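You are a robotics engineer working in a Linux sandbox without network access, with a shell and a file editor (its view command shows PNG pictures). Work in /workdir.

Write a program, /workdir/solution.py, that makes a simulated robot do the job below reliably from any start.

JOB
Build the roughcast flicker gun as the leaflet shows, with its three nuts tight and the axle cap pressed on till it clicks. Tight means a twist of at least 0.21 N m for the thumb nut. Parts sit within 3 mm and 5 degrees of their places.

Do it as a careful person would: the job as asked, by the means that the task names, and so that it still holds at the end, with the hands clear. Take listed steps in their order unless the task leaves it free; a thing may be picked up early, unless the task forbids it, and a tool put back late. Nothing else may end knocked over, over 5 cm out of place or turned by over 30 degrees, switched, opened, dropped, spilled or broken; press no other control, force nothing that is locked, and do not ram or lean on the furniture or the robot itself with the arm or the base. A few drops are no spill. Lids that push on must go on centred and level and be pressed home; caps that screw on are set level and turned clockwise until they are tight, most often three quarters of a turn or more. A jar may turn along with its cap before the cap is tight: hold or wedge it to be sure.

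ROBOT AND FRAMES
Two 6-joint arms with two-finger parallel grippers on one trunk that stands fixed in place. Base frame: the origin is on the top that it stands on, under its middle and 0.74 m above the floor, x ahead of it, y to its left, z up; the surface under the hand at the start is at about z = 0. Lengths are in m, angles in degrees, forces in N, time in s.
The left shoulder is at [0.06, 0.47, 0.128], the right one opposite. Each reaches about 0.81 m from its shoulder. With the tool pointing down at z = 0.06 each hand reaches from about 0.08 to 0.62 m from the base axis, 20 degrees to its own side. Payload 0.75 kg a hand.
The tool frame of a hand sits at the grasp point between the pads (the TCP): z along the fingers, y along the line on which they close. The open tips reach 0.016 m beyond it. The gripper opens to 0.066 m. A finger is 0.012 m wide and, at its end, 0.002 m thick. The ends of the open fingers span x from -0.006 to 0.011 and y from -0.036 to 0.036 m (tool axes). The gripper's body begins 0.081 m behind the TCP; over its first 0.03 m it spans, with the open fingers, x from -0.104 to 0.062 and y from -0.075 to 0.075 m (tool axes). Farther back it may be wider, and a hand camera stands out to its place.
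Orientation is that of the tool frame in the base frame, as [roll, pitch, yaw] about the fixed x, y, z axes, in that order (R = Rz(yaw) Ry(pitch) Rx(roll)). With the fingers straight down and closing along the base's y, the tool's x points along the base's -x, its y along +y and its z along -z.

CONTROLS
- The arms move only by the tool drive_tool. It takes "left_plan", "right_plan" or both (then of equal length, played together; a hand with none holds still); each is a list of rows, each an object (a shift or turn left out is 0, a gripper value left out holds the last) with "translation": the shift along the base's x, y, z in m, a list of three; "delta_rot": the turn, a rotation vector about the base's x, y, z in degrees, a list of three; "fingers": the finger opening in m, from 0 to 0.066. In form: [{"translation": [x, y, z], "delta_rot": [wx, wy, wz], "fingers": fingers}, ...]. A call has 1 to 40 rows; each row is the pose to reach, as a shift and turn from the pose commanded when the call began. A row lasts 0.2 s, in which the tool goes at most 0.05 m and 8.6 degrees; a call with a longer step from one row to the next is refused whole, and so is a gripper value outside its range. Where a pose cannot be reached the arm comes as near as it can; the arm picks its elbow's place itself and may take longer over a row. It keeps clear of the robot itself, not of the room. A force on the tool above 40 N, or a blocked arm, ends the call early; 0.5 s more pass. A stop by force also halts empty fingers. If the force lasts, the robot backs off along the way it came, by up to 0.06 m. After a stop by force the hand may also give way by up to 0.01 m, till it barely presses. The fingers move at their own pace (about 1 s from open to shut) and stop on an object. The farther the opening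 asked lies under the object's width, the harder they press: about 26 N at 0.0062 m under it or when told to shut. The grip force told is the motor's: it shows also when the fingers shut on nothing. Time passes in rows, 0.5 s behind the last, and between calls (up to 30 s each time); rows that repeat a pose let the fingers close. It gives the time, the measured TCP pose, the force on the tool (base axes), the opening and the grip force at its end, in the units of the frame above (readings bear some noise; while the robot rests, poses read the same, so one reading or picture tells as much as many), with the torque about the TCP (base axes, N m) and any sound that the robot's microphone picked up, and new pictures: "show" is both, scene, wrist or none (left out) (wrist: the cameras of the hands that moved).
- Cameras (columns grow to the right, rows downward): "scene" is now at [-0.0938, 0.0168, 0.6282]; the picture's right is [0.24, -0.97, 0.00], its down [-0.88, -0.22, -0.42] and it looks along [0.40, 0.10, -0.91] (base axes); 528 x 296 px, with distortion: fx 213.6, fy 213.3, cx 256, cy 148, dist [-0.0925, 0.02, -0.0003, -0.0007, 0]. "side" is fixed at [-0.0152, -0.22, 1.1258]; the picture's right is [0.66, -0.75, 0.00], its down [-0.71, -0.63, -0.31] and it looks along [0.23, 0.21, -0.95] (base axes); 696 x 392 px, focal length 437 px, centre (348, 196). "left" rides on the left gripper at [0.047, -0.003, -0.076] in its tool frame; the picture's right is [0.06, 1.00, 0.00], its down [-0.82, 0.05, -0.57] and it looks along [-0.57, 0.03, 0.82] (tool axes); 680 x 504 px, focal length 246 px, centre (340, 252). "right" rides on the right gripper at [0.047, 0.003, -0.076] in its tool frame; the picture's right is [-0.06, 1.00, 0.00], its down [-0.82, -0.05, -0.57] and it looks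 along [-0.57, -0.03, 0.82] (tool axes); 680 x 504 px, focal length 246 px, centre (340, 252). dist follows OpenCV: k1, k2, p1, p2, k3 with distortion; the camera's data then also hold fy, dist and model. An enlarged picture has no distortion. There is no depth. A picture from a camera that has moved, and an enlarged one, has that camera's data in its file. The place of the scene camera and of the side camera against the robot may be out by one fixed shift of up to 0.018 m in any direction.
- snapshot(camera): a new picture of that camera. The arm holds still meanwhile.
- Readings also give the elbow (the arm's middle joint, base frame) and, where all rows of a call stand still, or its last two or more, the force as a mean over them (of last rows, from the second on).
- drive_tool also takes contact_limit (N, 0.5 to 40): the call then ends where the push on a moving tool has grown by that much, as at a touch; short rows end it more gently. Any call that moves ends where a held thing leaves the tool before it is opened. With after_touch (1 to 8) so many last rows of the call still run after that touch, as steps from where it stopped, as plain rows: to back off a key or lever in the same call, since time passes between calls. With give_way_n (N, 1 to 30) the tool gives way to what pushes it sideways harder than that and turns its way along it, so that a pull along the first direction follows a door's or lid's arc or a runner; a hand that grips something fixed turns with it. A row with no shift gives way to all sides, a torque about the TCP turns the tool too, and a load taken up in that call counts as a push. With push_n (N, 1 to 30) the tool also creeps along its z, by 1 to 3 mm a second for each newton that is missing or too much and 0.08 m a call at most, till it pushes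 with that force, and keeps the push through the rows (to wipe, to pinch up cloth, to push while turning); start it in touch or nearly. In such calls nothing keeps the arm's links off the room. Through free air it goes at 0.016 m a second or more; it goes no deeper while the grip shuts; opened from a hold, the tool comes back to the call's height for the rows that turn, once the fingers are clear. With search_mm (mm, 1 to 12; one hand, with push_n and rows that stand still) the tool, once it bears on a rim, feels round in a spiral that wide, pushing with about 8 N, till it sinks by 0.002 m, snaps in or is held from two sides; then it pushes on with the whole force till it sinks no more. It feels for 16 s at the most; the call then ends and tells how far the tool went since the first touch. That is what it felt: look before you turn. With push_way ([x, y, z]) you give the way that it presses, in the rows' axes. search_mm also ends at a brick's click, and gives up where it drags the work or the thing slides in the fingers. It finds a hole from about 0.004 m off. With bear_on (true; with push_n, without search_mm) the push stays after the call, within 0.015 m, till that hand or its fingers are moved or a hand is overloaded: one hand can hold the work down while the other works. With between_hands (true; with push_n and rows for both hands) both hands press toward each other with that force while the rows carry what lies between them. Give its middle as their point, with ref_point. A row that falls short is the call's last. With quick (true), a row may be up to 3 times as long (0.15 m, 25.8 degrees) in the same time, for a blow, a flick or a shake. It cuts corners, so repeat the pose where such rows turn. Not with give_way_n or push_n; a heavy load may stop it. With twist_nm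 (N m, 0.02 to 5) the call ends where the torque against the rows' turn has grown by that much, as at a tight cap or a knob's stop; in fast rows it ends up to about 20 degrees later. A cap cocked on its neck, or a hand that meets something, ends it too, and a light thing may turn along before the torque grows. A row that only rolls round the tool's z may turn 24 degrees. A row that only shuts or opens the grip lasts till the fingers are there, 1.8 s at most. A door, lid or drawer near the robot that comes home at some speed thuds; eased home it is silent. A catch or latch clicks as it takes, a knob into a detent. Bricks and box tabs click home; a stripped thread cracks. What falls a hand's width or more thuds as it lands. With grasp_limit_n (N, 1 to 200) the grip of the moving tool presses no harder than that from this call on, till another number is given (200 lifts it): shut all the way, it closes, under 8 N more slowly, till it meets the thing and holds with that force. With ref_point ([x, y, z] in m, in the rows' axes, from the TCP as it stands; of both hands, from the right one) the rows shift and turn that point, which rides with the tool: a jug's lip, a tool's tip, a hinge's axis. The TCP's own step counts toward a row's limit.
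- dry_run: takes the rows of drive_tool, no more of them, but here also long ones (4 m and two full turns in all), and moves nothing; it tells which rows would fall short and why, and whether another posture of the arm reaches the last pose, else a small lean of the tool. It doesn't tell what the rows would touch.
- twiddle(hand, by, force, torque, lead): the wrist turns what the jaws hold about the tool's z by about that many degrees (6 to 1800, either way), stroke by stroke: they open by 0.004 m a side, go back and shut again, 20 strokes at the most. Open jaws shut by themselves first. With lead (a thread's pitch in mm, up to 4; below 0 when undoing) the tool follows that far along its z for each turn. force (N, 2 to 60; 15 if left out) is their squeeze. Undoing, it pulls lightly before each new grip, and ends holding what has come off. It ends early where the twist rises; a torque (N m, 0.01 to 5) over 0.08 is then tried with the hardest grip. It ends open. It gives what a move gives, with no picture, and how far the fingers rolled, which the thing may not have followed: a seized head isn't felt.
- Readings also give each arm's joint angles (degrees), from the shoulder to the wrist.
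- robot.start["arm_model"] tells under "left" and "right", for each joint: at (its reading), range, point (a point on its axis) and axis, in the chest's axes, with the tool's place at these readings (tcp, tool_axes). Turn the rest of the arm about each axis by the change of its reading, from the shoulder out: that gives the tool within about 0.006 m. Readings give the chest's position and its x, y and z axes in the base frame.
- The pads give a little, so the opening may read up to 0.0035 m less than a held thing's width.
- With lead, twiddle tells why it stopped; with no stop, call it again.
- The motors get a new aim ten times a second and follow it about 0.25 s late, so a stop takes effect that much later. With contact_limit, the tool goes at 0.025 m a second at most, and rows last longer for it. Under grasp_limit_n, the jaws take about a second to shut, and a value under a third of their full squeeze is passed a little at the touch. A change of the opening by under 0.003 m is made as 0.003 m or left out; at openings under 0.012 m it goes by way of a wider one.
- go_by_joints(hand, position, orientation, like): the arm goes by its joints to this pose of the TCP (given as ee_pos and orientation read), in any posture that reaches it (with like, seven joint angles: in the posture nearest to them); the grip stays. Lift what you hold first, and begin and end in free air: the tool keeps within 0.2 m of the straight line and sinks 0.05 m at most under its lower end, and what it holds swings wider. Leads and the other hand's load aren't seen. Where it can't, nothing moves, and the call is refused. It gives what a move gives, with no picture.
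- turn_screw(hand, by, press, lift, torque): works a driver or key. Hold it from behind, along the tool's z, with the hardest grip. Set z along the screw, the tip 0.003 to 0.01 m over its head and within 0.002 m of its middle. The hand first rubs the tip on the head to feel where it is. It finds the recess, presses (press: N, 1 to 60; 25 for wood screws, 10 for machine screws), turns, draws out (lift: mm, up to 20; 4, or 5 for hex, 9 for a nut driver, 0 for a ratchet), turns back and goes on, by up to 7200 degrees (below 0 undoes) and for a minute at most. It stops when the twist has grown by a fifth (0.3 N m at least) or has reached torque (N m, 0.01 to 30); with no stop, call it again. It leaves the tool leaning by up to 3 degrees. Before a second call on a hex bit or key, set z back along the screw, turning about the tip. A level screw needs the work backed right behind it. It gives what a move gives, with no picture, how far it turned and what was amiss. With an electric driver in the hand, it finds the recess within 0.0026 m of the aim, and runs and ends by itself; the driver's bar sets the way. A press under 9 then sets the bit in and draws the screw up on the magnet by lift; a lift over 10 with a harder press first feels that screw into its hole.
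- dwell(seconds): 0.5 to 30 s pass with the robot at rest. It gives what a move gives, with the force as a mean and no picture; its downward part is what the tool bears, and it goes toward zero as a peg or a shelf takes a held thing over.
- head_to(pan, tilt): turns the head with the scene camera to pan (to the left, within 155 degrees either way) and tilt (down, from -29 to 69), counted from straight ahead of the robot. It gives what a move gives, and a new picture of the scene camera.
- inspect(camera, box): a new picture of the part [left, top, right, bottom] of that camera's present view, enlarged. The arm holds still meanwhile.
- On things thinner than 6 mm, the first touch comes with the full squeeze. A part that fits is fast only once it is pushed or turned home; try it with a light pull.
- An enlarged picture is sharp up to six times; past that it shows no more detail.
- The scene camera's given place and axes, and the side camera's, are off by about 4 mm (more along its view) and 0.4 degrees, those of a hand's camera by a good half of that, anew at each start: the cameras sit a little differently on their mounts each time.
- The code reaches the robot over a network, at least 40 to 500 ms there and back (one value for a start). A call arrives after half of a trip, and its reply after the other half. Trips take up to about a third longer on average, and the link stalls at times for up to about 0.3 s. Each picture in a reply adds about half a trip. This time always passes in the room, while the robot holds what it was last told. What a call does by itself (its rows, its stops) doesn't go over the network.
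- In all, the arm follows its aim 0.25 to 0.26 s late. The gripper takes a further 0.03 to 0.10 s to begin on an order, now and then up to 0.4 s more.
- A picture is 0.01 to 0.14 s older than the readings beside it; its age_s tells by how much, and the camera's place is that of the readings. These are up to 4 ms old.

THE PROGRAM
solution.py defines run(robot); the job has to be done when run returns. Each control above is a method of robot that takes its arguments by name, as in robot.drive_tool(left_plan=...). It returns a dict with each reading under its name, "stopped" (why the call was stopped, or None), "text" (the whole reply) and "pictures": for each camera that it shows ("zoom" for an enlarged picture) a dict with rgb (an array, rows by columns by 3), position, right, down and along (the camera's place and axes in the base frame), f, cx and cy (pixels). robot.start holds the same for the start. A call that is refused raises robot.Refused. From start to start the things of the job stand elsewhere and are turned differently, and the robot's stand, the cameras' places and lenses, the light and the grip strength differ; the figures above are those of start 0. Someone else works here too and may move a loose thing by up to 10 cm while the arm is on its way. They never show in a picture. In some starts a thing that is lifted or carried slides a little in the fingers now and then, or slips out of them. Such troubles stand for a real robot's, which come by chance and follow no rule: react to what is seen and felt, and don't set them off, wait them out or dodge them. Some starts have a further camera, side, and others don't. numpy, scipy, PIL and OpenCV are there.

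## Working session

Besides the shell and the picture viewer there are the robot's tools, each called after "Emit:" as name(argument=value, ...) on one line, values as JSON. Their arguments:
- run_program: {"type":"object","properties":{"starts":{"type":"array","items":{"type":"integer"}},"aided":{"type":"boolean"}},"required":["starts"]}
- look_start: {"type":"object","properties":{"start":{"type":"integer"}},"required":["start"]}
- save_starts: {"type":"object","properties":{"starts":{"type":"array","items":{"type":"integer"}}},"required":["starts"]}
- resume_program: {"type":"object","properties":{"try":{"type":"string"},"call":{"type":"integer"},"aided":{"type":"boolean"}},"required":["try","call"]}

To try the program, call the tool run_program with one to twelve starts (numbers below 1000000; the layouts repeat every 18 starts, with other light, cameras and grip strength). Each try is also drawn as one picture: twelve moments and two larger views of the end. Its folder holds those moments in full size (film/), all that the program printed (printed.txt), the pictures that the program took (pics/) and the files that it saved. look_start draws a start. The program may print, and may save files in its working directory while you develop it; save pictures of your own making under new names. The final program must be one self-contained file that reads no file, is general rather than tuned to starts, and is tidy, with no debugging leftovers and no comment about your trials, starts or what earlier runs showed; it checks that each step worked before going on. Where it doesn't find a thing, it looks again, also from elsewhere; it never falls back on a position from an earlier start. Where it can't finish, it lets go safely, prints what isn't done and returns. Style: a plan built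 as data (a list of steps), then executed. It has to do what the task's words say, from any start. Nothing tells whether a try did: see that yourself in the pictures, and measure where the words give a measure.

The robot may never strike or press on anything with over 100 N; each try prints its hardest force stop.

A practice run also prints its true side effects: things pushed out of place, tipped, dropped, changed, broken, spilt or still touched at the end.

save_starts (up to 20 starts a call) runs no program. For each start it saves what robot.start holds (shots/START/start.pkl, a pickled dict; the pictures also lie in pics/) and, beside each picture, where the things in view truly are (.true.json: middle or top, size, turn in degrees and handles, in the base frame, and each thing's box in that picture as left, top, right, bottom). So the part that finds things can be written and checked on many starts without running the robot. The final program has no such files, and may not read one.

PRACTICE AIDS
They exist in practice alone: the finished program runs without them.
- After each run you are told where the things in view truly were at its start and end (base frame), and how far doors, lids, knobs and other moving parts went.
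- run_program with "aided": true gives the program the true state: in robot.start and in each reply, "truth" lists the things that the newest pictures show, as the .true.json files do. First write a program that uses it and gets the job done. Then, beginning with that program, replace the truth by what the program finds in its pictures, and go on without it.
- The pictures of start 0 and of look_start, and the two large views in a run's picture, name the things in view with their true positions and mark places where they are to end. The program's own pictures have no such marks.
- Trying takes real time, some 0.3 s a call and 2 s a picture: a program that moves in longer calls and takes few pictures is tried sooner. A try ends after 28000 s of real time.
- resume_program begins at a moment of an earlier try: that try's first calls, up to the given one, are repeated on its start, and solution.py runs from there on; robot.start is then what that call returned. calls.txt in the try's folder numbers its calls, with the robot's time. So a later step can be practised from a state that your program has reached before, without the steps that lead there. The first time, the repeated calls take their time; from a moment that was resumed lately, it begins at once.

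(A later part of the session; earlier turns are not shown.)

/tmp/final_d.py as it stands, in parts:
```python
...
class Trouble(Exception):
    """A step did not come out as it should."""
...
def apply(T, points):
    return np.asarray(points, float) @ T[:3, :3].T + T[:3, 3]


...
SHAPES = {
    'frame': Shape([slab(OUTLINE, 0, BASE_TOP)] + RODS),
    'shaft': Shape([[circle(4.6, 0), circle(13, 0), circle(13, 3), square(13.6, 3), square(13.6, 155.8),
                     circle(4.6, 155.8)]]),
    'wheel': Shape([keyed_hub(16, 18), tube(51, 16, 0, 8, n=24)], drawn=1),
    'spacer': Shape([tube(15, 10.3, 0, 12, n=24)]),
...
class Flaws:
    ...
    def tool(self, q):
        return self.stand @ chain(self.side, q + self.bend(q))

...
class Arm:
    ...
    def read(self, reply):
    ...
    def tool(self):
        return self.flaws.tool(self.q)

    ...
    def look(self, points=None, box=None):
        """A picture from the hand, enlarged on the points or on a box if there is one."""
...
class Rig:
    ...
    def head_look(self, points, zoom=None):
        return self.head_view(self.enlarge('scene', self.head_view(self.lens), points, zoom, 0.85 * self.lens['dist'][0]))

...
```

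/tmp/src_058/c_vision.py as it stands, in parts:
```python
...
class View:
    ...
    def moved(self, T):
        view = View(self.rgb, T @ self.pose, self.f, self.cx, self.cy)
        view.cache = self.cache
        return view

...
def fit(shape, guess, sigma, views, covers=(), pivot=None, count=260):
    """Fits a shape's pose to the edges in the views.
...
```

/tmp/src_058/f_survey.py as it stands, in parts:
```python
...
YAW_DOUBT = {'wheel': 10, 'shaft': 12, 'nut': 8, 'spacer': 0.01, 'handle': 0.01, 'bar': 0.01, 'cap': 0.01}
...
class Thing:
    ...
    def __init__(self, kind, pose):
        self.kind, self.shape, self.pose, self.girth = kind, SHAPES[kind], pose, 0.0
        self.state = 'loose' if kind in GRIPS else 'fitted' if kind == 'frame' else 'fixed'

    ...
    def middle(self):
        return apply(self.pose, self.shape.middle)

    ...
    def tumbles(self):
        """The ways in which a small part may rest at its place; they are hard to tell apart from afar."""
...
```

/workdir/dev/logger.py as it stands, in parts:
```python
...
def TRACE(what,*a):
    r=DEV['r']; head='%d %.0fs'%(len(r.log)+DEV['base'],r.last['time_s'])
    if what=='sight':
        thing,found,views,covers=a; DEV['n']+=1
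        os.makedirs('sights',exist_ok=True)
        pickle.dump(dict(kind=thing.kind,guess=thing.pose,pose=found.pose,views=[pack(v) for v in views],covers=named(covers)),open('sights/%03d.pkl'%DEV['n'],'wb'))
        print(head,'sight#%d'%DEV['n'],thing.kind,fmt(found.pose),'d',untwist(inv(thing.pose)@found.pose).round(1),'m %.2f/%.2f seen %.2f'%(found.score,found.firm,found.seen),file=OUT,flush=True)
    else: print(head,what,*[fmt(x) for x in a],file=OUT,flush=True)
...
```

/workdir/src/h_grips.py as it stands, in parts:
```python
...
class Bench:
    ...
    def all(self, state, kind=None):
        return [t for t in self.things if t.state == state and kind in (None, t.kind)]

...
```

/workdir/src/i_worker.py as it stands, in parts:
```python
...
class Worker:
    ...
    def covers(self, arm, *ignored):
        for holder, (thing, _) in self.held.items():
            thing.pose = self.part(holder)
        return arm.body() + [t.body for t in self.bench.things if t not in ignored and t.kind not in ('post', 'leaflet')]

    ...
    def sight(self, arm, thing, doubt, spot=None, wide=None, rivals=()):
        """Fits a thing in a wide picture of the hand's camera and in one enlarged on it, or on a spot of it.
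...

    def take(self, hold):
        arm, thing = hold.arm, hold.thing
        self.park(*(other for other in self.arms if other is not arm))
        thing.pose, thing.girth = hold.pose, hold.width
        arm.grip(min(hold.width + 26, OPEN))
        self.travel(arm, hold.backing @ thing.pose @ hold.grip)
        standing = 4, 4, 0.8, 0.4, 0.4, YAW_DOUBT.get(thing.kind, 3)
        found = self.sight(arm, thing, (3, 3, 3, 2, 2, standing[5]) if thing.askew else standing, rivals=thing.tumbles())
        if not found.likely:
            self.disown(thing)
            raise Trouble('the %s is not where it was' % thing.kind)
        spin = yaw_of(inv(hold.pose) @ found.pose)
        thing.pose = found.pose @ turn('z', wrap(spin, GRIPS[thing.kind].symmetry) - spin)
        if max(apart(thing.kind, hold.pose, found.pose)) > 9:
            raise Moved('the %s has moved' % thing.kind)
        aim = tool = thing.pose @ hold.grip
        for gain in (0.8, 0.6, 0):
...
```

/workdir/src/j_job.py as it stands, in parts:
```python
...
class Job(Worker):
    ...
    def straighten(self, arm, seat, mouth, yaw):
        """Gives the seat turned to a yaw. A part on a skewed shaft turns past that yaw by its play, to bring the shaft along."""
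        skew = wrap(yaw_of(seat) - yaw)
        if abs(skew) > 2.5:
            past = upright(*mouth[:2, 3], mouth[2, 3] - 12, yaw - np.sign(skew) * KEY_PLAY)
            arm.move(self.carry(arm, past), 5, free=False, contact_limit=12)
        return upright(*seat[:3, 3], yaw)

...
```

```bash
cd /workdir; sed -n 1,125p src/c_vision.py; cat /tmp/d1.py
```

```text
# ---------------------------------------------------------------- vision

TABLE = (-60, 840), (-680, 840)


class Fit(namedtuple('Fit', 'pose score firm seen spread')):
    @property
    def merit(self):
        return self.score + self.firm

    @property
    def sure(self):
        return self.merit > 1.02

    @property
    def likely(self):
        return self.merit > 0.85


def best_of(*fits):
    return max(fits, key=lambda found: found.merit)


def sample(image, uv, mode=cv2.INTER_LINEAR):
    flat = uv.reshape(-1, uv.shape[-2], 2).astype(np.float32)
    return cv2.remap(image, flat, None, mode).reshape(uv.shape[:-1] + image.shape[2:])


def meet(pose, rays, z=0.0):
    rays = rays @ pose[:3, :3].T
    return pose[:3, 3] + rays * ((z - pose[2, 3]) / np.minimum(rays[:, 2:], -1e-3))


class View:
    """A pinhole picture and the pose of its camera (x right, y down, z along)."""

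    def __init__(self, rgb, pose, f, cx, cy):
        self.rgb, self.pose, self.f, self.cx, self.cy = rgb, pose, f, cx, cy
        self.size = np.array(rgb.shape[1::-1])
        self.cache = {}

    def moved(self, T):
        view = View(self.rgb, T @ self.pose, self.f, self.cx, self.cy)
        view.cache = self.cache
        return view

    def project(self, points):
        c = (points - self.pose[:3, 3]) @ self.pose[:3, :3]
        return c[..., :2] / np.maximum(c[..., 2:], 1e-3) * self.f + (self.cx - 0.5, self.cy - 0.5)

    def rays(self, uv):
        """Directions through pixels, in the camera's frame."""
        return np.c_[(uv - (self.cx - 0.5, self.cy - 0.5)) / self.f, np.ones(len(uv))]

    def ground(self, uv, z=0.0):
        """Where the rays through pixels meet a level plane."""
        return meet(self.pose, self.rays(uv), z)

    def shows(self, points, border=3):
        uv = self.project(points)
        return ((uv > border) & (uv < self.size - 1 - border)).all(-1)

    def clear(self, points, covers, border=3):
        """Which points are in the picture, with none of the covers (shapes with their poses) before them."""
        keep = self.shows(points, border)
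        keep[keep] = self.rgb[tuple(self.project(points[keep]).astype(int).T[::-1])].any(1)
        for shape, pose in covers:
            keep[keep] = ~shape.hides(apply(inv(pose), self.pose[:3, 3]), apply(inv(pose), points[keep]))
        return keep

    def grain(self, point):
        """Millimetres a pixel at a point."""
        return max(apply(inv(self.pose), point)[2], 30) / self.f

    def gradients(self, step=1):
        """Doubled-angle colour gradients and the energy to set them against, at 1/step of the size."""
        if ('gradients', step) not in self.cache:
            image = self.rgb.astype(np.float32)
            if step > 1:
                image = cv2.resize(image, None, fx=1 / step, fy=1 / step, interpolation=cv2.INTER_AREA)
            image = cv2.GaussianBlur(image, (0, 0), 0.8)
            gx, gy = cv2.Scharr(image, -1, 1, 0, scale=1 / 32), cv2.Scharr(image, -1, 0, 1, scale=1 / 32)
            add = np.ones((1, 3), np.float32)
            xx, yy, xy = (cv2.transform(a, add) for a in (gx * gx, gy * gy, gx * gy))
            energy, light = xx + yy, cv2.transform(image, add / 3)
            noise = np.median(energy[::4, ::4][light[::4, ::4] > 0])
            floor = 2 * noise + (0.03 * light) ** 2 + 0.5
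            self.cache['gradients', step] = cv2.merge([xx - yy, 2 * xy, floor, energy])
        return self.cache['gradients', step]

    def directions(self, step):
        """Edge directions regardless of contrast, spread over about `step` pixels."""
        if ('directions', step) not in self.cache:
            base = max(step // 2, 1)
            g = self.gradients(base)
            field = g[..., :2] / (g[..., 2] + cv2.GaussianBlur(g[..., 3], (0, 0), 1.5))[..., None]
            self.cache['directions', step] = cv2.GaussianBlur(field, (0, 0), 0.6 * step / base), base
        return self.cache['directions', step]

    def contour(self, shape, T, covers, gap):
        """The edge points of a shape that this view shows, about `gap` pixels apart, in the shape's frame."""
        eye = self.pose[:3, 3]
        points, ways = shape.contour(apply(inv(T), eye), gap * self.grain(apply(T, shape.middle)))
        keep = self.clear(apply(T, points), covers)
        return points[keep], ways[keep]

    def normals(self, T, points, ways):
        uv = self.project(apply(T, points))
        return uv, unit(self.project(apply(T, points + 0.05 * ways)) - uv)[:, ::-1] * (1, -1)

    def peaks(self, uv, normals, span):
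        """Offsets and weights of the edges that cross each point's normal."""
        offsets = np.arange(-span - 1, span + 2)
        g = sample(self.gradients(), uv[:, None] + offsets[:, None] * normals[:, None], cv2.INTER_CUBIC)
        along = np.sqrt(np.maximum((g[..., :2] * doubled(normals)[:, None]).sum(2), 0))
        a, b, c = along[:, :-2], along[:, 1:-1], along[:, 2:]
        peak = (b > a) & (b >= c)
        place = offsets[1:-1] + np.where(peak, 0.5 * (a - c) / np.minimum(a - 2 * b + c, -1e-6), 0)
        against = abs(g[:, 1:-1, 3]) + abs(g[:, 1:-1, 2]) + 0.05 * along.max(1, keepdims=True) ** 2 + 1e-6
        return place, peak * np.minimum(b * b / against, 1) ** 2


def table_points(gap):
    x, y = np.meshgrid(*[np.arange(high - gap / 2, low, -gap) for low, high in TABLE], indexing='ij')
    return np.stack([x, y, 0 * x], -1)
exec(open('/workdir/dev/look.py').read())
import gzip
def load(path):
    d=pickle.load(gzip.open(path,'rb'))
    arms=[]
    for s,v in d['arms'].items():
        a=Arm.__new__(Arm); a.flaws=Flaws(s,v.pop('values')); a.__dict__.update(v); arms.append(a)
    b=Bench(arms,[],d['walls'])
    for v in d['things']: t=Thing(v['kind'],v['pose']); t.__dict__.update(v); b.things.append(t)
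    return b
def P(a): return '<%.1f %.1f %.1f y%.1f t%.1f>'%(*a[:3,3],yaw_of(a),tilt_of(a))
```

```bash
cd /workdir; sed -n '/^def fit/,/^def from_above/p' src/c_vision.py | head -80
python3 - <<'E'
import re
p='/workdir/src/i_worker.py'; s=open(p).read()
s=s.replace('''    def take(self, hold):
        arm, thing = hold.arm, hold.thing
''','''    def mind_hood(self, arm, wide):
        """Sees that the loose hood, which is tall enough to stop the hand, has not been moved. It is doubted only once."""
        for hood in self.bench.all('loose', 'hood'):
            if not hood.doubted and norm(hood.middle[:2] - arm.tool[:2, 3]) < 300:
                views = [wide, self.rig.head_look(apply(hood.pose, hood.shape.hull))]
                found = fit(hood.shape, hood.pose, (2, 2, 1, 0.3, 0.3, 2), views, self.covers(arm, hood))
                TRACE('sight', hood, found, views, self.covers(arm, hood))
                TRACE('minded', found.merit, found.seen)
                hood.doubted = found.seen > 0.3 and found.merit < 0.7
                if hood.doubted:
                    raise Trouble('the hood is not where it was')

    def take(self, hold):
        arm, thing = hold.arm, hold.thing
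''')
s=s.replace('''        standing = 4, 4, 0.8, 0.4, 0.4, YAW_DOUBT.get(thing.kind, 3)
        found = self.sight(arm, thing, (3, 3, 3, 2, 2, standing[5]) if thing.askew else standing, rivals=thing.tumbles())
''','''        wide, doubt = arm.look(), (3, 3, 3, 2, 2) if thing.askew else (4, 4, 0.8, 0.4, 0.4)
        if thing.kind != 'hood':
            self.mind_hood(arm, wide)
        found = self.sight(arm, thing, (*doubt, YAW_DOUBT.get(thing.kind, 3)), wide=wide, rivals=thing.tumbles())
''')
open(p,'w').write(s)
p='/workdir/src/f_survey.py'; s=open(p).read()
s=s.replace('''        self.kind, self.shape, self.pose, self.girth = kind, SHAPES[kind], pose, 0.0
''','''        self.kind, self.shape, self.pose, self.girth, self.doubted = kind, SHAPES[kind], pose, 0.0, False
''')
open(p,'w').write(s)
p='/workdir/src/j_job.py'; s=open(p).read()
s=s.replace('''"""Gives the seat turned to a yaw. A part on a skewed shaft turns past that yaw by its play, to bring the shaft along."""''','''"""Gives the seat turned to a yaw. On a skewed shaft the part turns farther by its play, to bring the shaft along."""''')
open(p,'w').write(s)
E
awk 'length>125 {print FILENAME": "FNR": "length}' src/*.py; python3 dev/build.py dev/full.py; cat dev/steps.py dev/tr.py dev/t.sh | head -50
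```

```text
def fit(shape, guess, sigma, views, covers=(), pivot=None, count=260):
    """Fits a shape's pose to the edges in the views.

    sigma is the doubt in the guess: shifts along and turns about the shape's axes, at the pivot.
    The score is the share of the expected edges that were found, `firm` that share among the edges of the
    worst direction, and `seen` the share in sight.
    """
    sigma = np.asarray(sigma, float)
    at = shift(*(shape.middle if pivot is None else pivot))
    start, back = guess @ at, inv(at)

    def pose(x):
        return start @ twist(x * sigma) @ back

    def edges(x, count):
        found, share, T = [], 0, pose(x)
        for view in views:
            grain = view.grain(apply(T, shape.middle))
            whole = len(shape.contour(apply(inv(T), view.pose[:3, 3]), shape.radius / 8)[0]) * shape.radius / 8 / grain
            gap = max(min(whole, 4000) / count, 1.5)
            points, ways = view.contour(shape, T, covers, gap)
            if len(points) >= 8:
                found.append((view, points, ways))
                share = max(share, len(points) * gap / whole)
        return found, share

    def linear(x, found):
        for view, points, ways in found:
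            uv, normals = view.normals(pose(x), points, ways)
            slopes = np.stack([view.project(apply(pose(x + d), points)) - uv for d in np.eye(6) * 0.01], 2) / 0.01
            yield view, uv, normals, slopes, (slopes * normals[:, :, None]).sum(1)

    def search(x, reach):
        """The best cells of a grid over the region x + reach * [-1, 1]^6, and the region of one cell."""
        rows = list(linear(x, found))
        across = np.concatenate([r[4] for r in rows]) @ reach
        _, size, axes = np.linalg.svd(across / np.sqrt(len(across)), full_matrices=False)
        step = 1
        while np.prod(2 * np.round(size / step) + 1) > 2500:
            step *= 2
        counts = np.round(size / step)
        cell = reach @ axes.T / np.maximum(size / step, 1)
        grid = np.stack(np.meshgrid(*[np.arange(-n, n + 1) for n in counts]), -1).reshape(-1, 6) @ cell.T
        score = 0
        for view, uv, normals, slopes, _ in rows:
            field, base = view.directions(min(step, 16))
            moved = (uv + 0.5 + (grid @ slopes.reshape(-1, 6).T).reshape(len(grid), -1, 2)) / base - 0.5
            score = score + sample(field, moved).reshape(len(grid), -1) @ doubled(normals).ravel()
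        score = score / len(across) - 0.002 / np.sqrt(step) * ((x + grid) ** 2).sum(1)
        return x + grid[score.argmax()], 1.5 * cell, step

    def refine(x, spans):
        for span in spans:
            rows = list(linear(x, found))
            place, weight = map(np.concatenate, zip(*[r[0].peaks(r[1], r[2], span) for r in rows]))
            across, index, d = np.concatenate([r[4] for r in rows]), np.arange(len(place)), np.zeros(6)
            trust = min(1, 60 / len(place))
            for width in np.geomspace(span / 2, max(span / 5, 0.7), 5):
                miss = place - (across @ d)[:, None]
                w = weight * np.exp(-0.5 * (miss / width) ** 2)
                k = w.argmax(1)
                w, miss = w[index, k], miss[index, k]
                info = across.T * (w * trust / width ** 2) @ across + np.eye(6)
                d += np.linalg.solve(info, across.T @ (w * trust / width ** 2 * miss) - x - d)
            x = x + d
        miss = place - (across @ d)[:, None]
        met = (np.sqrt(weight) * np.exp(-0.5 * (miss / 1.2) ** 2)).max(1)
        facing = (np.concatenate([r[2] for r in rows]) @ polar(1, np.arange(0, 180, 5)).T) ** 4
        return x, met.mean(), (met @ facing / (facing.sum(0) + 1e-6)).min(), info

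    x, reach = np.zeros(6), 2.5 * np.eye(6)
    for _ in range(6):
        found, share = edges(x, count // 2)
        if not found:
            return Fit(guess, 0.0, 0.0, 0.0, sigma)
        x, reach, step = search(x, reach)
        if step <= 2:
            break
    found, share = edges(x, count)
    if not found:
def do(job,k):
    step=PLAN[k]; t=time.time(); opts=[]
    for th in job.things:
        if th.kind==step.kind and not th.fitted:
            job.note=None; hold,cost=job.choose(th,job.seat(step),step.top); opts.append((cost,th,hold,job.note))
    cost,th,hold,note=min(opts,key=lambda o:o[0]); TRACE('==',step.name,note,time.time()-t)
    job.take(th,hold); job.put(step,hold)
    save_state(job,'s%d'%k)
# python3 dev/tr.py folder name [min change]: when a thing truly moved
import pickle,sys,numpy as np
st,log=pickle.load(open(sys.argv[1]+'/log.pkl','rb')); last=None; lim=float(sys.argv[3]) if len(sys.argv)>3 else 2; out=[]
for k,l in enumerate(log):
    for t in l[3].get('truth') or []:
        if sys.argv[2] in t['name']:
            a=np.r_[np.array(t['centre'])*1000,t['yaw']]
            if last is None or abs(a-last).max()>=lim: out.append('%d:(%.0f %.0f %.0f y%.0f)'%(k+1,*a)); last=a
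print(*out)
# dev/t.sh run from to : trace lines by call number
awk -v a=$2 -v b=$3 '$1>=a && $1<=b' /workdir/runs/$1/trace.txt | sed -E 's/ +/ /g; s/\[ /[/g' | cut -c1-${4:-170}
```

Emit:
run_program(starts=[129,133,127,134,135,136,137,138,139,140,141,142], aided=true)

```text
start 129: the program ran to its end; ended at 1830 s after 1148 calls; force stops 0; side effects: none; picture: runs/061_start129/film.png
truly, at the start (base frame, m): flicker gun frame middle [0.342, 0.025, 0.085], turned -85.0 degrees; square shaft middle [0.315, 0.46, 0.092], turned -90.0 degrees; spring comb wheel middle [0.258, 0.214, 0.009], turned -94.0 degrees; nylon spacer middle [0.131, -0.364, 0.006], turned -49.0 degrees; spring comb wheel middle [0.226, 0.354, 0.009], turned -82.0 degrees; nylon spacer middle [0.291, -0.444, 0.006], turned -7.0 degrees; spring comb wheel middle [0.157, -0.123, 0.009], turned -13.0 degrees; nylon spacer middle [0.569, -0.319, 0.006], turned -82.0 degrees; spring comb wheel middle [0.174, -0.258, 0.009], turned 95.0 degrees; flicker bar middle [0.38, 0.46, 0.07], turned -90.0 degrees; wooden carrying handle middle [0.373, 0.503, 0.056], turned -58.0 degrees; curved hood middle [0.398, -0.268, 0.056], turned 76.0 degrees; upper side plate middle [0.439, 0.29, 0.013], turned -90.0 degrees; crank middle [0.492, 0.026, 0.025], turned -98.0 degrees; thumb nut middle [0.173, 0.082, 0.007], turned -8.0 degrees; thumb nut middle [0.163, 0.176, 0.007], turned 97.0 degrees
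truly, at the end (base frame, m): flicker gun frame middle [0.332, 0.026, 0.085], turned -75.0 degrees; square shaft middle [0.33, 0.02, 0.082], turned -166.0 degrees; spring comb wheel middle [0.33, 0.02, 0.046], turned -166.0 degrees; nylon spacer middle [0.33, 0.02, 0.061], turned 102.0 degrees; spring comb wheel middle [0.33, 0.02, 0.076], turned -76.0 degrees; spring comb wheel middle [0.33, 0.02, 0.016], turned 104.0 degrees; nylon spacer middle [0.33, 0.02, 0.091], turned -35.0 degrees; spring comb wheel middle [0.33, 0.019, 0.106], turned 104.0 degrees; flicker bar middle [0.356, -0.035, 0.06], turned -152.0 degrees; wooden carrying handle middle [0.381, 0.121, 0.06], turned -8.0 degrees; curved hood middle [0.332, 0.009, 0.06], turned -75.0 degrees; upper side plate middle [0.332, 0.026, 0.13], turned -75.0 degrees; crank middle [0.338, -0.011, 0.167], turned -76.0 degrees; thumb nut middle [0.404, 0.019, 0.128], turned -28.0 degrees; thumb nut middle [0.381, 0.12, 0.128], turned 49.0 degrees; thumb nut middle [0.279, -0.077, 0.128], turned -23.0 degrees
first wheel: the left hand lost what it held
first wheel: the wheel is not on its seat
first wheel: the wheel had to be taken off the gun
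first spacer: the fingers did not close on the spacer
tighten the first nut: it bears 0.38 N m
tighten the second nut: the nut slid out of the fingers
tighten the second nut: it bears 0.41 N m
tighten the third nut: the nut slid out of the fingers
tighten the third nut: it bears 0.40 N m
DONE
wall 3199 cpu 505 calls 1148

start 133: the program ran to its end; ended at 1501 s after 848 calls; force stops 0; side effects: none; picture: runs/061_start133/film.png
truly, at the start (base frame, m): flicker gun frame middle [0.277, 0.042, 0.085], turned -93.0 degrees; square shaft middle [0.265, 0.46, 0.092], turned -90.0 degrees; spring comb wheel middle [0.209, 0.224, 0.009], turned -86.0 degrees; nylon spacer middle [0.091, -0.14, 0.006], turned -39.0 degrees; spring comb wheel middle [0.191, 0.351, 0.009], turned -171.0 degrees; nylon spacer middle [0.277, -0.383, 0.006], turned 128.0 degrees; spring comb wheel middle [0.215, -0.14, 0.009], turned -90.0 degrees; nylon spacer middle [0.378, -0.488, 0.006], turned 69.0 degrees; spring comb wheel middle [0.176, -0.273, 0.009], turned 169.0 degrees; flicker bar middle [0.33, 0.46, 0.07], turned -90.0 degrees; wooden carrying handle middle [0.193, 0.442, 0.056], turned -49.0 degrees; curved hood middle [0.365, -0.222, 0.056], turned -91.0 degrees; upper side plate middle [0.383, 0.278, 0.013], turned -92.0 degrees; crank middle [0.438, 0.01, 0.025], turned -93.0 degrees; thumb nut middle [0.109, -0.026, 0.007], turned 151.0 degrees; thumb nut middle [0.011, -0.11, 0.007], turned 110.0 degrees
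truly, at the end (base frame, m): flicker gun frame middle [0.269, 0.037, 0.085], turned -87.0 degrees; square shaft middle [0.265, 0.032, 0.082], turned -177.0 degrees; spring comb wheel middle [0.265, 0.031, 0.016], turned -88.0 degrees; nylon spacer middle [0.265, 0.031, 0.031], turned -12.0 degrees; spring comb wheel middle [0.265, 0.031, 0.106], turned 93.0 degrees; nylon spacer middle [0.265, 0.032, 0.091], turned -177.0 degrees; spring comb wheel middle [0.265, 0.032, 0.046], turned -88.0 degrees; nylon spacer middle [0.265, 0.032, 0.061], turned 153.0 degrees; spring comb wheel middle [0.264, 0.031, 0.076], turned -178.0 degrees; flicker bar middle [0.28, -0.027, 0.06], turned -163.0 degrees; wooden carrying handle middle [0.336, 0.121, 0.06], turned 116.0 degrees; curved hood middle [0.264, 0.021, 0.06], turned -87.0 degrees; upper side plate middle [0.269, 0.038, 0.13], turned -87.0 degrees; crank middle [0.267, -0.001, 0.167], turned -87.0 degrees; thumb nut middle [0.195, -0.051, 0.128], turned -6.0 degrees; thumb nut middle [0.337, 0.016, 0.128], turned 137.0 degrees
set on the first nut: the left hand lost what it held
tighten the first nut: it bears 0.37 N m
tighten the second nut: it bears 0.35 N m
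tighten the third nut: the nut slid out of the fingers
tighten the third nut: it bears 0.49 N m
DONE
wall 2700 cpu 344 calls 848

start 127: the program ran to its end; ended at 1445 s after 912 calls; force stops 0; side effects: none; picture: runs/061_start127/film.png
truly, at the start (base frame, m): flicker gun frame middle [0.363, 0.04, 0.085], turned -88.0 degrees; square shaft middle [0.315, 0.46, 0.092], turned -90.0 degrees; spring comb wheel middle [0.258, 0.217, 0.009], turned -96.0 degrees; nylon spacer middle [0.124, -0.203, 0.006], turned 155.0 degrees; spring comb wheel middle [0.246, 0.35, 0.009], turned 165.0 degrees; nylon spacer middle [0.429, -0.234, 0.006], turned 82.0 degrees; spring comb wheel middle [0.185, -0.096, 0.009], turned -103.0 degrees; nylon spacer middle [0.39, -0.335, 0.006], turned -120.0 degrees; spring comb wheel middle [0.257, -0.243, 0.009], turned 72.0 degrees; flicker bar middle [0.38, 0.46, 0.07], turned -90.0 degrees; wooden carrying handle middle [0.356, 0.526, 0.056], turned 104.0 degrees; curved hood middle [0.543, -0.376, 0.056], turned -94.0 degrees; upper side plate middle [0.423, 0.304, 0.013], turned -90.0 degrees; crank middle [0.489, 0.078, 0.025], turned -93.0 degrees; thumb nut middle [0.151, 0.197, 0.007], turned -74.0 degrees; thumb nut middle [0.221, 0.07, 0.007], turned 148.0 degrees
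truly, at the end (base frame, m): flicker gun frame middle [0.364, 0.043, 0.085], turned -89.0 degrees; square shaft middle [0.361, 0.038, 0.082], turned -179.0 degrees; spring comb wheel middle [0.361, 0.037, 0.046], turned -90.0 degrees; nylon spacer middle [0.361, 0.038, 0.031], turned -179.0 degrees; spring comb wheel middle [0.361, 0.038, 0.076], turned -179.0 degrees; nylon spacer middle [0.361, 0.037, 0.061], turned 106.0 degrees; spring comb wheel middle [0.361, 0.038, 0.016], turned -89.0 degrees; nylon spacer middle [0.36, 0.038, 0.091], turned -105.0 degrees; spring comb wheel middle [0.361, 0.038, 0.106], turned 91.0 degrees; flicker bar middle [0.374, -0.022, 0.06], turned -170.0 degrees; wooden carrying handle middle [0.434, 0.124, 0.06], turned 23.0 degrees; curved hood middle [0.359, 0.028, 0.06], turned -89.0 degrees; upper side plate middle [0.365, 0.043, 0.13], turned -89.0 degrees; crank middle [0.362, 0.005, 0.167], turned -89.0 degrees; thumb nut middle [0.434, 0.123, 0.128], turned -54.0 degrees; thumb nut middle [0.432, 0.019, 0.128], turned 154.0 degrees
tighten the first nut: it bears 0.29 N m
tighten the second nut: it bears 0.32 N m
tighten the third nut: it bears 0.37 N m
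DONE
wall 2633 cpu 319 calls 912

start 134: the program ran to its end; ended at 1386 s after 819 calls; force stops 0; side effects: none; picture: runs/061_start134/film.png
truly, at the start (base frame, m): flicker gun frame middle [0.36, 0.033, 0.085], turned -93.0 degrees; square shaft middle [0.315, 0.46, 0.092], turned -90.0 degrees; spring comb wheel middle [0.228, 0.222, 0.009], turned -77.0 degrees; nylon spacer middle [0.208, -0.239, 0.006], turned -77.0 degrees; spring comb wheel middle [0.08, 0.317, 0.009], turned -158.0 degrees; nylon spacer middle [0.103, -0.358, 0.006], turned 162.0 degrees; spring comb wheel middle [0.273, -0.141, 0.009], turned -86.0 degrees; nylon spacer middle [0.302, -0.295, 0.006], turned -91.0 degrees; spring comb wheel middle [0.094, -0.245, 0.009], turned -168.0 degrees; flicker bar middle [0.38, 0.46, 0.07], turned -90.0 degrees; wooden carrying handle middle [0.304, 0.551, 0.056], turned -102.0 degrees; curved hood middle [0.432, -0.204, 0.056], turned -88.0 degrees; upper side plate middle [0.429, 0.289, 0.013], turned -88.0 degrees; crank middle [0.498, 0.06, 0.025], turned -92.0 degrees; thumb nut middle [0.082, -0.115, 0.007], turned -46.0 degrees; thumb nut middle [0.122, 0.059, 0.007], turned 115.0 degrees
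truly, at the end (base frame, m): flicker gun frame middle [0.363, 0.037, 0.085], turned -93.0 degrees; square shaft middle [0.359, 0.032, 0.082], turned 178.0 degrees; spring comb wheel middle [0.359, 0.032, 0.016], turned -92.0 degrees; nylon spacer middle [0.358, 0.032, 0.031], turned 172.0 degrees; spring comb wheel middle [0.358, 0.032, 0.106], turned 88.0 degrees; nylon spacer middle [0.359, 0.033, 0.091], turned -65.0 degrees; spring comb wheel middle [0.359, 0.032, 0.046], turned -92.0 degrees; spring comb wheel middle [0.359, 0.032, 0.076], turned 178.0 degrees; flicker bar middle [0.368, -0.027, 0.06], turned -168.0 degrees; wooden carrying handle middle [0.437, 0.113, 0.06], turned 125.0 degrees; curved hood middle [0.357, 0.021, 0.06], turned -93.0 degrees; upper side plate middle [0.364, 0.036, 0.13], turned -93.0 degrees; crank middle [0.357, 0.0, 0.167], turned -92.0 degrees; thumb nut middle [0.281, -0.045, 0.128], turned -2.0 degrees; thumb nut middle [0.438, 0.113, 0.128], turned 75.0 degrees; thumb nut middle [0.429, 0.009, 0.128], turned 10.0 degrees
tighten the first nut: it bears 0.39 N m
tighten the second nut: it bears 0.33 N m
tighten the third nut: it bears 0.34 N m
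DONE
wall 2570 cpu 348 calls 819

start 135: the program ran to its end; ended at 1515 s after 942 calls; force stops 0; side effects: none; picture: runs/061_start135/film.png
truly, at the start (base frame, m): flicker gun frame middle [0.345, 0.144, 0.085], turned -85.0 degrees; square shaft middle [0.315, 0.56, 0.092], turned -90.0 degrees; spring comb wheel middle [0.258, 0.332, 0.009], turned -92.0 degrees; nylon spacer middle [0.433, -0.265, 0.006], turned -2.0 degrees; spring comb wheel middle [0.258, 0.465, 0.009], turned -93.0 degrees; nylon spacer middle [0.605, -0.253, 0.006], turned 57.0 degrees; spring comb wheel middle [0.149, 0.064, 0.009], turned -94.0 degrees; nylon spacer middle [0.172, -0.121, 0.006], turned -101.0 degrees; spring comb wheel middle [0.164, -0.289, 0.009], turned 73.0 degrees; flicker bar middle [0.38, 0.56, 0.07], turned -90.0 degrees; wooden carrying handle middle [0.285, 0.635, 0.056], turned -37.0 degrees; curved hood middle [0.429, -0.13, 0.056], turned -90.0 degrees; upper side plate middle [0.431, 0.408, 0.013], turned -90.0 degrees; crank middle [0.489, 0.045, 0.025], turned -83.0 degrees; thumb nut middle [0.117, 0.261, 0.007], turned -132.0 degrees; thumb nut middle [0.262, -0.08, 0.007], turned -136.0 degrees
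truly, at the end (base frame, m): flicker gun frame middle [0.346, 0.145, 0.085], turned -85.0 degrees; square shaft middle [0.342, 0.139, 0.082], turned -175.0 degrees; spring comb wheel middle [0.343, 0.139, 0.046], turned -85.0 degrees; nylon spacer middle [0.342, 0.139, 0.061], turned 50.0 degrees; spring comb wheel middle [0.342, 0.139, 0.016], turned -175.0 degrees; nylon spacer middle [0.343, 0.139, 0.091], turned 125.0 degrees; spring comb wheel middle [0.343, 0.139, 0.076], turned -85.0 degrees; nylon spacer middle [0.343, 0.14, 0.031], turned -100.0 degrees; spring comb wheel middle [0.343, 0.139, 0.106], turned 96.0 degrees; flicker bar middle [0.36, 0.082, 0.06], turned -166.0 degrees; wooden carrying handle middle [0.408, 0.231, 0.06], turned -106.0 degrees; curved hood middle [0.342, 0.13, 0.06], turned -85.0 degrees; upper side plate middle [0.347, 0.146, 0.13], turned -85.0 degrees; crank middle [0.345, 0.107, 0.168], turned -85.0 degrees; thumb nut middle [0.409, 0.231, 0.128], turned -53.0 degrees; thumb nut middle [0.415, 0.127, 0.128], turned -54.0 degrees
first wheel: the wheel is not where it was
tighten the first nut: it bears 0.35 N m
set on the second nut: the left hand lost what it held
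tighten the second nut: it bears 0.42 N m
tighten the third nut: it bears 0.40 N m
DONE
wall 2715 cpu 453 calls 942

start 136: the program ran to its end; ended at 1680 s after 823 calls; force stops 0; side effects: none; picture: runs/061_start136/film.png
truly, at the start (base frame, m): flicker gun frame middle [0.311, 0.033, 0.085], turned -86.0 degrees; square shaft middle [0.315, 0.46, 0.092], turned -90.0 degrees; spring comb wheel middle [0.226, 0.223, 0.009], turned -95.0 degrees; nylon spacer middle [0.108, -0.222, 0.006], turned 8.0 degrees; spring comb wheel middle [0.183, 0.358, 0.009], turned 103.0 degrees; nylon spacer middle [0.149, -0.106, 0.006], turned 123.0 degrees; spring comb wheel middle [0.266, -0.161, 0.009], turned -90.0 degrees; nylon spacer middle [0.353, -0.478, 0.006], turned -54.0 degrees; spring comb wheel middle [0.243, -0.338, 0.009], turned -165.0 degrees; flicker bar middle [0.38, 0.46, 0.07], turned -90.0 degrees; wooden carrying handle middle [0.382, 0.519, 0.056], turned 67.0 degrees; curved hood middle [0.431, -0.21, 0.056], turned -88.0 degrees; upper side plate middle [0.607, 0.36, 0.013], turned -180.0 degrees; crank middle [0.457, 0.196, 0.025], turned -21.0 degrees; thumb nut middle [0.177, -0.021, 0.007], turned 141.0 degrees; thumb nut middle [0.15, 0.107, 0.007], turned -137.0 degrees
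truly, at the end (base frame, m): flicker gun frame middle [0.311, 0.036, 0.085], turned -84.0 degrees; square shaft middle [0.308, 0.031, 0.082], turned -173.0 degrees; spring comb wheel middle [0.308, 0.031, 0.016], turned -83.0 degrees; nylon spacer middle [0.308, 0.031, 0.091], turned -99.0 degrees; spring comb wheel middle [0.309, 0.031, 0.106], turned 97.0 degrees; nylon spacer middle [0.308, 0.031, 0.031], turned 120.0 degrees; spring comb wheel middle [0.308, 0.031, 0.046], turned -83.0 degrees; nylon spacer middle [0.307, 0.031, 0.061], turned -66.0 degrees; spring comb wheel middle [0.308, 0.031, 0.076], turned -174.0 degrees; flicker bar middle [0.326, -0.027, 0.06], turned -158.0 degrees; wooden carrying handle middle [0.373, 0.124, 0.06], turned 59.0 degrees; curved hood middle [0.308, 0.02, 0.06], turned -84.0 degrees; upper side plate middle [0.312, 0.036, 0.13], turned -84.0 degrees; crank middle [0.312, -0.001, 0.167], turned -83.0 degrees; thumb nut middle [0.244, -0.057, 0.128], turned 121.0 degrees; thumb nut middle [0.373, 0.123, 0.128], turned 174.0 degrees
fourth wheel: the wheel is not where it was
fourth wheel: the left hand lost what it held
tighten the first nut: it bears 0.32 N m
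tighten the second nut: it bears 0.39 N m
tighten the third nut: it bears 0.34 N m
DONE
wall 2608 cpu 325 calls 823

start 137: the program ran to its end; ended at 1746 s after 845 calls; force stops 0; side effects: none; picture: runs/061_start137/film.png
truly, at the start (base frame, m): flicker gun frame middle [0.317, 0.138, 0.085], turned -86.0 degrees; square shaft middle [0.315, 0.56, 0.092], turned -90.0 degrees; spring comb wheel middle [0.256, 0.314, 0.009], turned -89.0 degrees; nylon spacer middle [0.245, -0.26, 0.006], turned -143.0 degrees; spring comb wheel middle [0.263, 0.443, 0.009], turned -84.0 degrees; nylon spacer middle [0.186, -0.321, 0.006], turned 161.0 degrees; spring comb wheel middle [0.128, 0.02, 0.009], turned 97.0 degrees; nylon spacer middle [0.44, -0.059, 0.006], turned 77.0 degrees; spring comb wheel middle [0.245, -0.152, 0.009], turned -52.0 degrees; flicker bar middle [0.38, 0.56, 0.07], turned -90.0 degrees; wooden carrying handle middle [0.322, 0.646, 0.056], turned -37.0 degrees; curved hood middle [0.49, -0.287, 0.056], turned -33.0 degrees; upper side plate middle [0.428, 0.384, 0.013], turned -91.0 degrees; crank middle [0.49, 0.15, 0.025], turned -94.0 degrees; thumb nut middle [0.178, 0.207, 0.007], turned -103.0 degrees; thumb nut middle [0.06, 0.313, 0.007], turned 87.0 degrees
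truly, at the end (base frame, m): flicker gun frame middle [0.318, 0.14, 0.085], turned -86.0 degrees; square shaft middle [0.314, 0.135, 0.082], turned -175.0 degrees; spring comb wheel middle [0.314, 0.135, 0.016], turned -85.0 degrees; nylon spacer middle [0.314, 0.135, 0.061], turned -116.0 degrees; spring comb wheel middle [0.314, 0.135, 0.046], turned -85.0 degrees; nylon spacer middle [0.315, 0.135, 0.091], turned -131.0 degrees; spring comb wheel middle [0.315, 0.134, 0.076], turned 95.0 degrees; nylon spacer middle [0.314, 0.134, 0.031], turned 80.0 degrees; spring comb wheel middle [0.315, 0.135, 0.106], turned 5.0 degrees; flicker bar middle [0.331, 0.077, 0.06], turned -166.0 degrees; wooden carrying handle middle [0.383, 0.225, 0.06], turned 72.0 degrees; curved hood middle [0.314, 0.124, 0.06], turned -86.0 degrees; upper side plate middle [0.318, 0.141, 0.13], turned -86.0 degrees; crank middle [0.317, 0.103, 0.167], turned -85.0 degrees; thumb nut middle [0.387, 0.121, 0.128], turned 12.0 degrees; thumb nut middle [0.247, 0.049, 0.128], turned 165.0 degrees
tighten the first nut: it bears 0.33 N m
tighten the second nut: it bears 0.35 N m
tighten the third nut: it bears 0.34 N m
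DONE
wall 2720 cpu 383 calls 845

start 138: the program ran to its end; ended at 1670 s after 919 calls; force stops 0; side effects: none; picture: runs/061_start138/film.png
truly, at the start (base frame, m): flicker gun frame middle [0.319, 0.144, 0.085], turned -97.0 degrees; square shaft middle [0.315, 0.56, 0.092], turned -90.0 degrees; spring comb wheel middle [0.265, 0.32, 0.009], turned -90.0 degrees; nylon spacer middle [0.463, -0.229, 0.006], turned -23.0 degrees; spring comb wheel middle [0.248, 0.457, 0.009], turned -90.0 degrees; nylon spacer middle [0.29, -0.251, 0.006], turned -108.0 degrees; spring comb wheel middle [0.249, -0.047, 0.009], turned -86.0 degrees; nylon spacer middle [0.215, -0.28, 0.006], turned 101.0 degrees; spring comb wheel middle [0.191, -0.181, 0.009], turned -108.0 degrees; flicker bar middle [0.38, 0.56, 0.07], turned -90.0 degrees; wooden carrying handle middle [0.236, 0.559, 0.056], turned 120.0 degrees; curved hood middle [0.42, -0.105, 0.056], turned -84.0 degrees; upper side plate middle [0.426, 0.374, 0.013], turned -93.0 degrees; crank middle [0.473, 0.092, 0.025], turned -80.0 degrees; thumb nut middle [0.122, 0.089, 0.007], turned 20.0 degrees; thumb nut middle [0.148, -0.037, 0.007], turned 73.0 degrees
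truly, at the end (base frame, m): flicker gun frame middle [0.32, 0.147, 0.085], turned -97.0 degrees; square shaft middle [0.316, 0.143, 0.082], turned 173.0 degrees; spring comb wheel middle [0.316, 0.143, 0.016], turned -97.0 degrees; nylon spacer middle [0.315, 0.143, 0.061], turned -68.0 degrees; spring comb wheel middle [0.316, 0.143, 0.076], turned -97.0 degrees; nylon spacer middle [0.316, 0.143, 0.091], turned -112.0 degrees; spring comb wheel middle [0.316, 0.143, 0.046], turned -97.0 degrees; nylon spacer middle [0.316, 0.143, 0.031], turned 128.0 degrees; spring comb wheel middle [0.315, 0.143, 0.106], turned -97.0 degrees; flicker bar middle [0.321, 0.082, 0.06], turned -179.0 degrees; wooden carrying handle middle [0.4, 0.218, 0.06], turned 53.0 degrees; curved hood middle [0.313, 0.132, 0.06], turned -97.0 degrees; upper side plate middle [0.32, 0.148, 0.13], turned -97.0 degrees; crank middle [0.312, 0.111, 0.167], turned -96.0 degrees; thumb nut middle [0.233, 0.071, 0.128], turned 19.0 degrees; thumb nut middle [0.4, 0.218, 0.128], turned 6.0 degrees
first spacer: the spacer is not where it was
tighten the first nut: it bears 0.37 N m
tighten the second nut: it bears 0.35 N m
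tighten the third nut: it bears 0.36 N m
DONE
wall 2835 cpu 413 calls 919

start 139: the program ran to its end; ended at 1517 s after 821 calls; force stops 0; side effects: none; picture: runs/061_start139/film.png
truly, at the start (base frame, m): flicker gun frame middle [0.372, 0.039, 0.085], turned -83.0 degrees; square shaft middle [0.315, 0.46, 0.092], turned -90.0 degrees; spring comb wheel middle [0.265, 0.22, 0.009], turned -90.0 degrees; nylon spacer middle [0.425, -0.336, 0.006], turned -157.0 degrees; spring comb wheel middle [0.144, 0.31, 0.009], turned 93.0 degrees; nylon spacer middle [0.283, -0.45, 0.006], turned 89.0 degrees; spring comb wheel middle [0.254, -0.165, 0.009], turned -97.0 degrees; nylon spacer middle [0.395, -0.448, 0.006], turned 103.0 degrees; spring comb wheel middle [0.143, -0.313, 0.009], turned 176.0 degrees; flicker bar middle [0.38, 0.46, 0.07], turned -90.0 degrees; wooden carrying handle middle [0.471, 0.542, 0.029], turned -2.0 degrees; curved hood middle [0.429, -0.206, 0.056], turned -87.0 degrees; upper side plate middle [0.424, 0.296, 0.013], turned -92.0 degrees; crank middle [0.584, 0.277, 0.025], turned 142.0 degrees; thumb nut middle [0.229, 0.036, 0.007], turned -89.0 degrees; thumb nut middle [0.141, 0.011, 0.007], turned 33.0 degrees
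truly, at the end (base frame, m): flicker gun frame middle [0.371, 0.041, 0.085], turned -82.0 degrees; square shaft middle [0.368, 0.036, 0.082], turned -171.0 degrees; spring comb wheel middle [0.368, 0.036, 0.016], turned -84.0 degrees; nylon spacer middle [0.369, 0.036, 0.031], turned 114.0 degrees; spring comb wheel middle [0.369, 0.036, 0.076], turned 8.0 degrees; spring comb wheel middle [0.369, 0.036, 0.046], turned -81.0 degrees; nylon spacer middle [0.368, 0.037, 0.061], turned 23.0 degrees; spring comb wheel middle [0.368, 0.035, 0.106], turned -81.0 degrees; flicker bar middle [0.389, -0.021, 0.06], turned -157.0 degrees; wooden carrying handle middle [0.431, 0.13, 0.06], turned -117.0 degrees; curved hood middle [0.368, 0.025, 0.06], turned -82.0 degrees; upper side plate middle [0.372, 0.042, 0.13], turned -82.0 degrees; crank middle [0.373, 0.004, 0.167], turned -82.0 degrees; thumb nut middle [0.307, -0.054, 0.128], turned -122.0 degrees; thumb nut middle [0.441, 0.027, 0.128], turned 57.0 degrees; thumb nut middle [0.43, 0.13, 0.128], turned -42.0 degrees
handle: the handle has moved
tighten the first nut: it bears 0.35 N m
tighten the second nut: it bears 0.35 N m
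tighten the third nut: it bears 0.33 N m
DONE
wall 2683 cpu 364 calls 821

start 140: the program ran to its end; ended at 1751 s after 928 calls; force stops 0; side effects: none; picture: runs/061_start140/film.png
truly, at the start (base frame, m): flicker gun frame middle [0.354, 0.034, 0.085], turned -92.0 degrees; square shaft middle [0.315, 0.46, 0.092], turned -90.0 degrees; spring comb wheel middle [0.272, 0.214, 0.009], turned -83.0 degrees; nylon spacer middle [0.413, -0.371, 0.006], turned 134.0 degrees; spring comb wheel middle [0.137, 0.195, 0.009], turned 96.0 degrees; nylon spacer middle [0.335, -0.336, 0.006], turned -168.0 degrees; spring comb wheel middle [0.265, -0.139, 0.009], turned -93.0 degrees; nylon spacer middle [0.485, -0.468, 0.006], turned -172.0 degrees; spring comb wheel middle [0.142, -0.293, 0.009], turned 130.0 degrees; flicker bar middle [0.38, 0.46, 0.07], turned -90.0 degrees; wooden carrying handle middle [0.478, 0.449, 0.07], turned 80.0 degrees; curved hood middle [0.423, -0.195, 0.056], turned -87.0 degrees; upper side plate middle [0.439, 0.29, 0.013], turned -90.0 degrees; crank middle [0.491, 0.049, 0.025], turned -89.0 degrees; thumb nut middle [0.189, -0.05, 0.007], turned -9.0 degrees; thumb nut middle [0.284, 0.331, 0.007], turned 108.0 degrees
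truly, at the end (base frame, m): flicker gun frame middle [0.354, 0.044, 0.085], turned -86.0 degrees; square shaft middle [0.351, 0.038, 0.082], turned -176.0 degrees; spring comb wheel middle [0.351, 0.038, 0.016], turned -86.0 degrees; nylon spacer middle [0.352, 0.038, 0.061], turned 166.0 degrees; spring comb wheel middle [0.351, 0.038, 0.046], turned 94.0 degrees; spring comb wheel middle [0.351, 0.038, 0.076], turned -86.0 degrees; nylon spacer middle [0.351, 0.037, 0.031], turned -117.0 degrees; spring comb wheel middle [0.351, 0.038, 0.106], turned 4.0 degrees; flicker bar middle [0.366, -0.02, 0.06], turned -160.0 degrees; wooden carrying handle middle [0.42, 0.128, 0.06], turned 59.0 degrees; curved hood middle [0.35, 0.027, 0.06], turned -86.0 degrees; upper side plate middle [0.355, 0.043, 0.13], turned -86.0 degrees; crank middle [0.352, 0.006, 0.167], turned -87.0 degrees; thumb nut middle [0.423, 0.023, 0.128], turned -19.0 degrees; thumb nut middle [0.42, 0.127, 0.128], turned -171.0 degrees; thumb nut middle [0.282, -0.047, 0.128], turned -54.0 degrees
handle: the handle has moved
hood: the hood is not on its seat
set on the first nut: the left hand lost what it held
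tighten the first nut: the nut slid out of the fingers
tighten the first nut: it bears 0.44 N m
tighten the second nut: it bears 0.37 N m
tighten the third nut: it bears 0.38 N m
DONE
wall 2776 cpu 381 calls 928

start 141: the program ran to its end; ended at 1452 s after 804 calls; force stops 0; side effects: none; picture: runs/061_start141/film.png
truly, at the start (base frame, m): flicker gun frame middle [0.341, 0.043, 0.085], turned -84.0 degrees; square shaft middle [0.315, 0.46, 0.092], turned -90.0 degrees; spring comb wheel middle [0.262, 0.242, 0.009], turned -91.0 degrees; nylon spacer middle [0.471, -0.399, 0.006], turned -111.0 degrees; spring comb wheel middle [0.065, 0.315, 0.009], turned 92.0 degrees; nylon spacer middle [0.148, -0.144, 0.006], turned 126.0 degrees; spring comb wheel middle [0.254, -0.14, 0.009], turned -82.0 degrees; nylon spacer middle [0.098, -0.275, 0.006], turned 105.0 degrees; spring comb wheel middle [0.316, -0.456, 0.009], turned -5.0 degrees; flicker bar middle [0.38, 0.46, 0.07], turned -90.0 degrees; wooden carrying handle middle [0.563, 0.36, 0.056], turned -178.0 degrees; curved hood middle [0.426, -0.259, 0.056], turned -97.0 degrees; upper side plate middle [0.423, 0.281, 0.013], turned -91.0 degrees; crank middle [0.485, -0.007, 0.025], turned -90.0 degrees; thumb nut middle [0.192, 0.085, 0.007], turned -107.0 degrees; thumb nut middle [0.166, 0.218, 0.007], turned 22.0 degrees
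truly, at the end (base frame, m): flicker gun frame middle [0.342, 0.045, 0.085], turned -84.0 degrees; square shaft middle [0.339, 0.039, 0.082], turned -174.0 degrees; spring comb wheel middle [0.339, 0.039, 0.016], turned -84.0 degrees; nylon spacer middle [0.339, 0.039, 0.061], turned -69.0 degrees; spring comb wheel middle [0.339, 0.038, 0.106], turned 7.0 degrees; nylon spacer middle [0.338, 0.039, 0.031], turned 169.0 degrees; spring comb wheel middle [0.339, 0.039, 0.046], turned -83.0 degrees; nylon spacer middle [0.339, 0.039, 0.091], turned -25.0 degrees; spring comb wheel middle [0.339, 0.039, 0.076], turned 96.0 degrees; flicker bar middle [0.357, -0.018, 0.06], turned -159.0 degrees; wooden carrying handle middle [0.404, 0.132, 0.06], turned 148.0 degrees; curved hood middle [0.338, 0.028, 0.06], turned -84.0 degrees; upper side plate middle [0.342, 0.045, 0.13], turned -83.0 degrees; crank middle [0.343, 0.007, 0.167], turned -84.0 degrees; thumb nut middle [0.411, 0.027, 0.128], turned -106.0 degrees; thumb nut middle [0.404, 0.131, 0.128], turned 100.0 degrees
tighten the first nut: it bears 0.34 N m
tighten the second nut: it bears 0.34 N m
tighten the third nut: it bears 0.38 N m
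DONE
wall 2423 cpu 297 calls 804

start 142: the program ran to its end; ended at 1409 s after 830 calls; force stops 0; side effects: none; picture: runs/061_start142/film.png
truly, at the start (base frame, m): flicker gun frame middle [0.337, 0.031, 0.085], turned -91.0 degrees; square shaft middle [0.315, 0.46, 0.092], turned -90.0 degrees; spring comb wheel middle [0.101, 0.137, 0.009], turned 18.0 degrees; nylon spacer middle [0.3, -0.174, 0.006], turned -85.0 degrees; spring comb wheel middle [0.257, 0.29, 0.009], turned 82.0 degrees; nylon spacer middle [0.433, -0.274, 0.006], turned 94.0 degrees; spring comb wheel middle [0.119, -0.147, 0.009], turned 9.0 degrees; nylon spacer middle [0.233, -0.111, 0.006], turned -21.0 degrees; spring comb wheel middle [0.288, -0.315, 0.009], turned 128.0 degrees; flicker bar middle [0.38, 0.46, 0.07], turned -90.0 degrees; wooden carrying handle middle [0.531, 0.483, 0.056], turned 34.0 degrees; curved hood middle [0.563, -0.359, 0.056], turned 87.0 degrees; upper side plate middle [0.439, 0.29, 0.013], turned -90.0 degrees; crank middle [0.468, -0.057, 0.025], turned -101.0 degrees; thumb nut middle [0.356, -0.137, 0.007], turned 117.0 degrees; thumb nut middle [0.161, -0.01, 0.007], turned 43.0 degrees
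truly, at the end (base frame, m): flicker gun frame middle [0.34, 0.033, 0.085], turned -91.0 degrees; square shaft middle [0.336, 0.028, 0.082], turned 180.0 degrees; spring comb wheel middle [0.336, 0.029, 0.046], turned -1.0 degrees; nylon spacer middle [0.336, 0.028, 0.061], turned -77.0 degrees; spring comb wheel middle [0.336, 0.028, 0.016], turned 90.0 degrees; spring comb wheel middle [0.336, 0.029, 0.076], turned -1.0 degrees; nylon spacer middle [0.336, 0.029, 0.091], turned 44.0 degrees; spring comb wheel middle [0.336, 0.029, 0.106], turned -90.0 degrees; flicker bar middle [0.347, -0.031, 0.06], turned -167.0 degrees; wooden carrying handle middle [0.412, 0.112, 0.06], turned -23.0 degrees; curved hood middle [0.335, 0.018, 0.06], turned -91.0 degrees; upper side plate middle [0.341, 0.033, 0.13], turned -91.0 degrees; crank middle [0.336, -0.004, 0.167], turned -91.0 degrees; thumb nut middle [0.261, -0.051, 0.128], turned -136.0 degrees; thumb nut middle [0.412, 0.112, 0.128], turned 126.0 degrees; thumb nut middle [0.406, 0.008, 0.128], turned -34.0 degrees
hood: the hood is not where it was
tighten the first nut: it bears 0.34 N m
tighten the second nut: it bears 0.52 N m
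tighten the third nut: it bears 0.35 N m
DONE
wall 2449 cpu 329 calls 830
```

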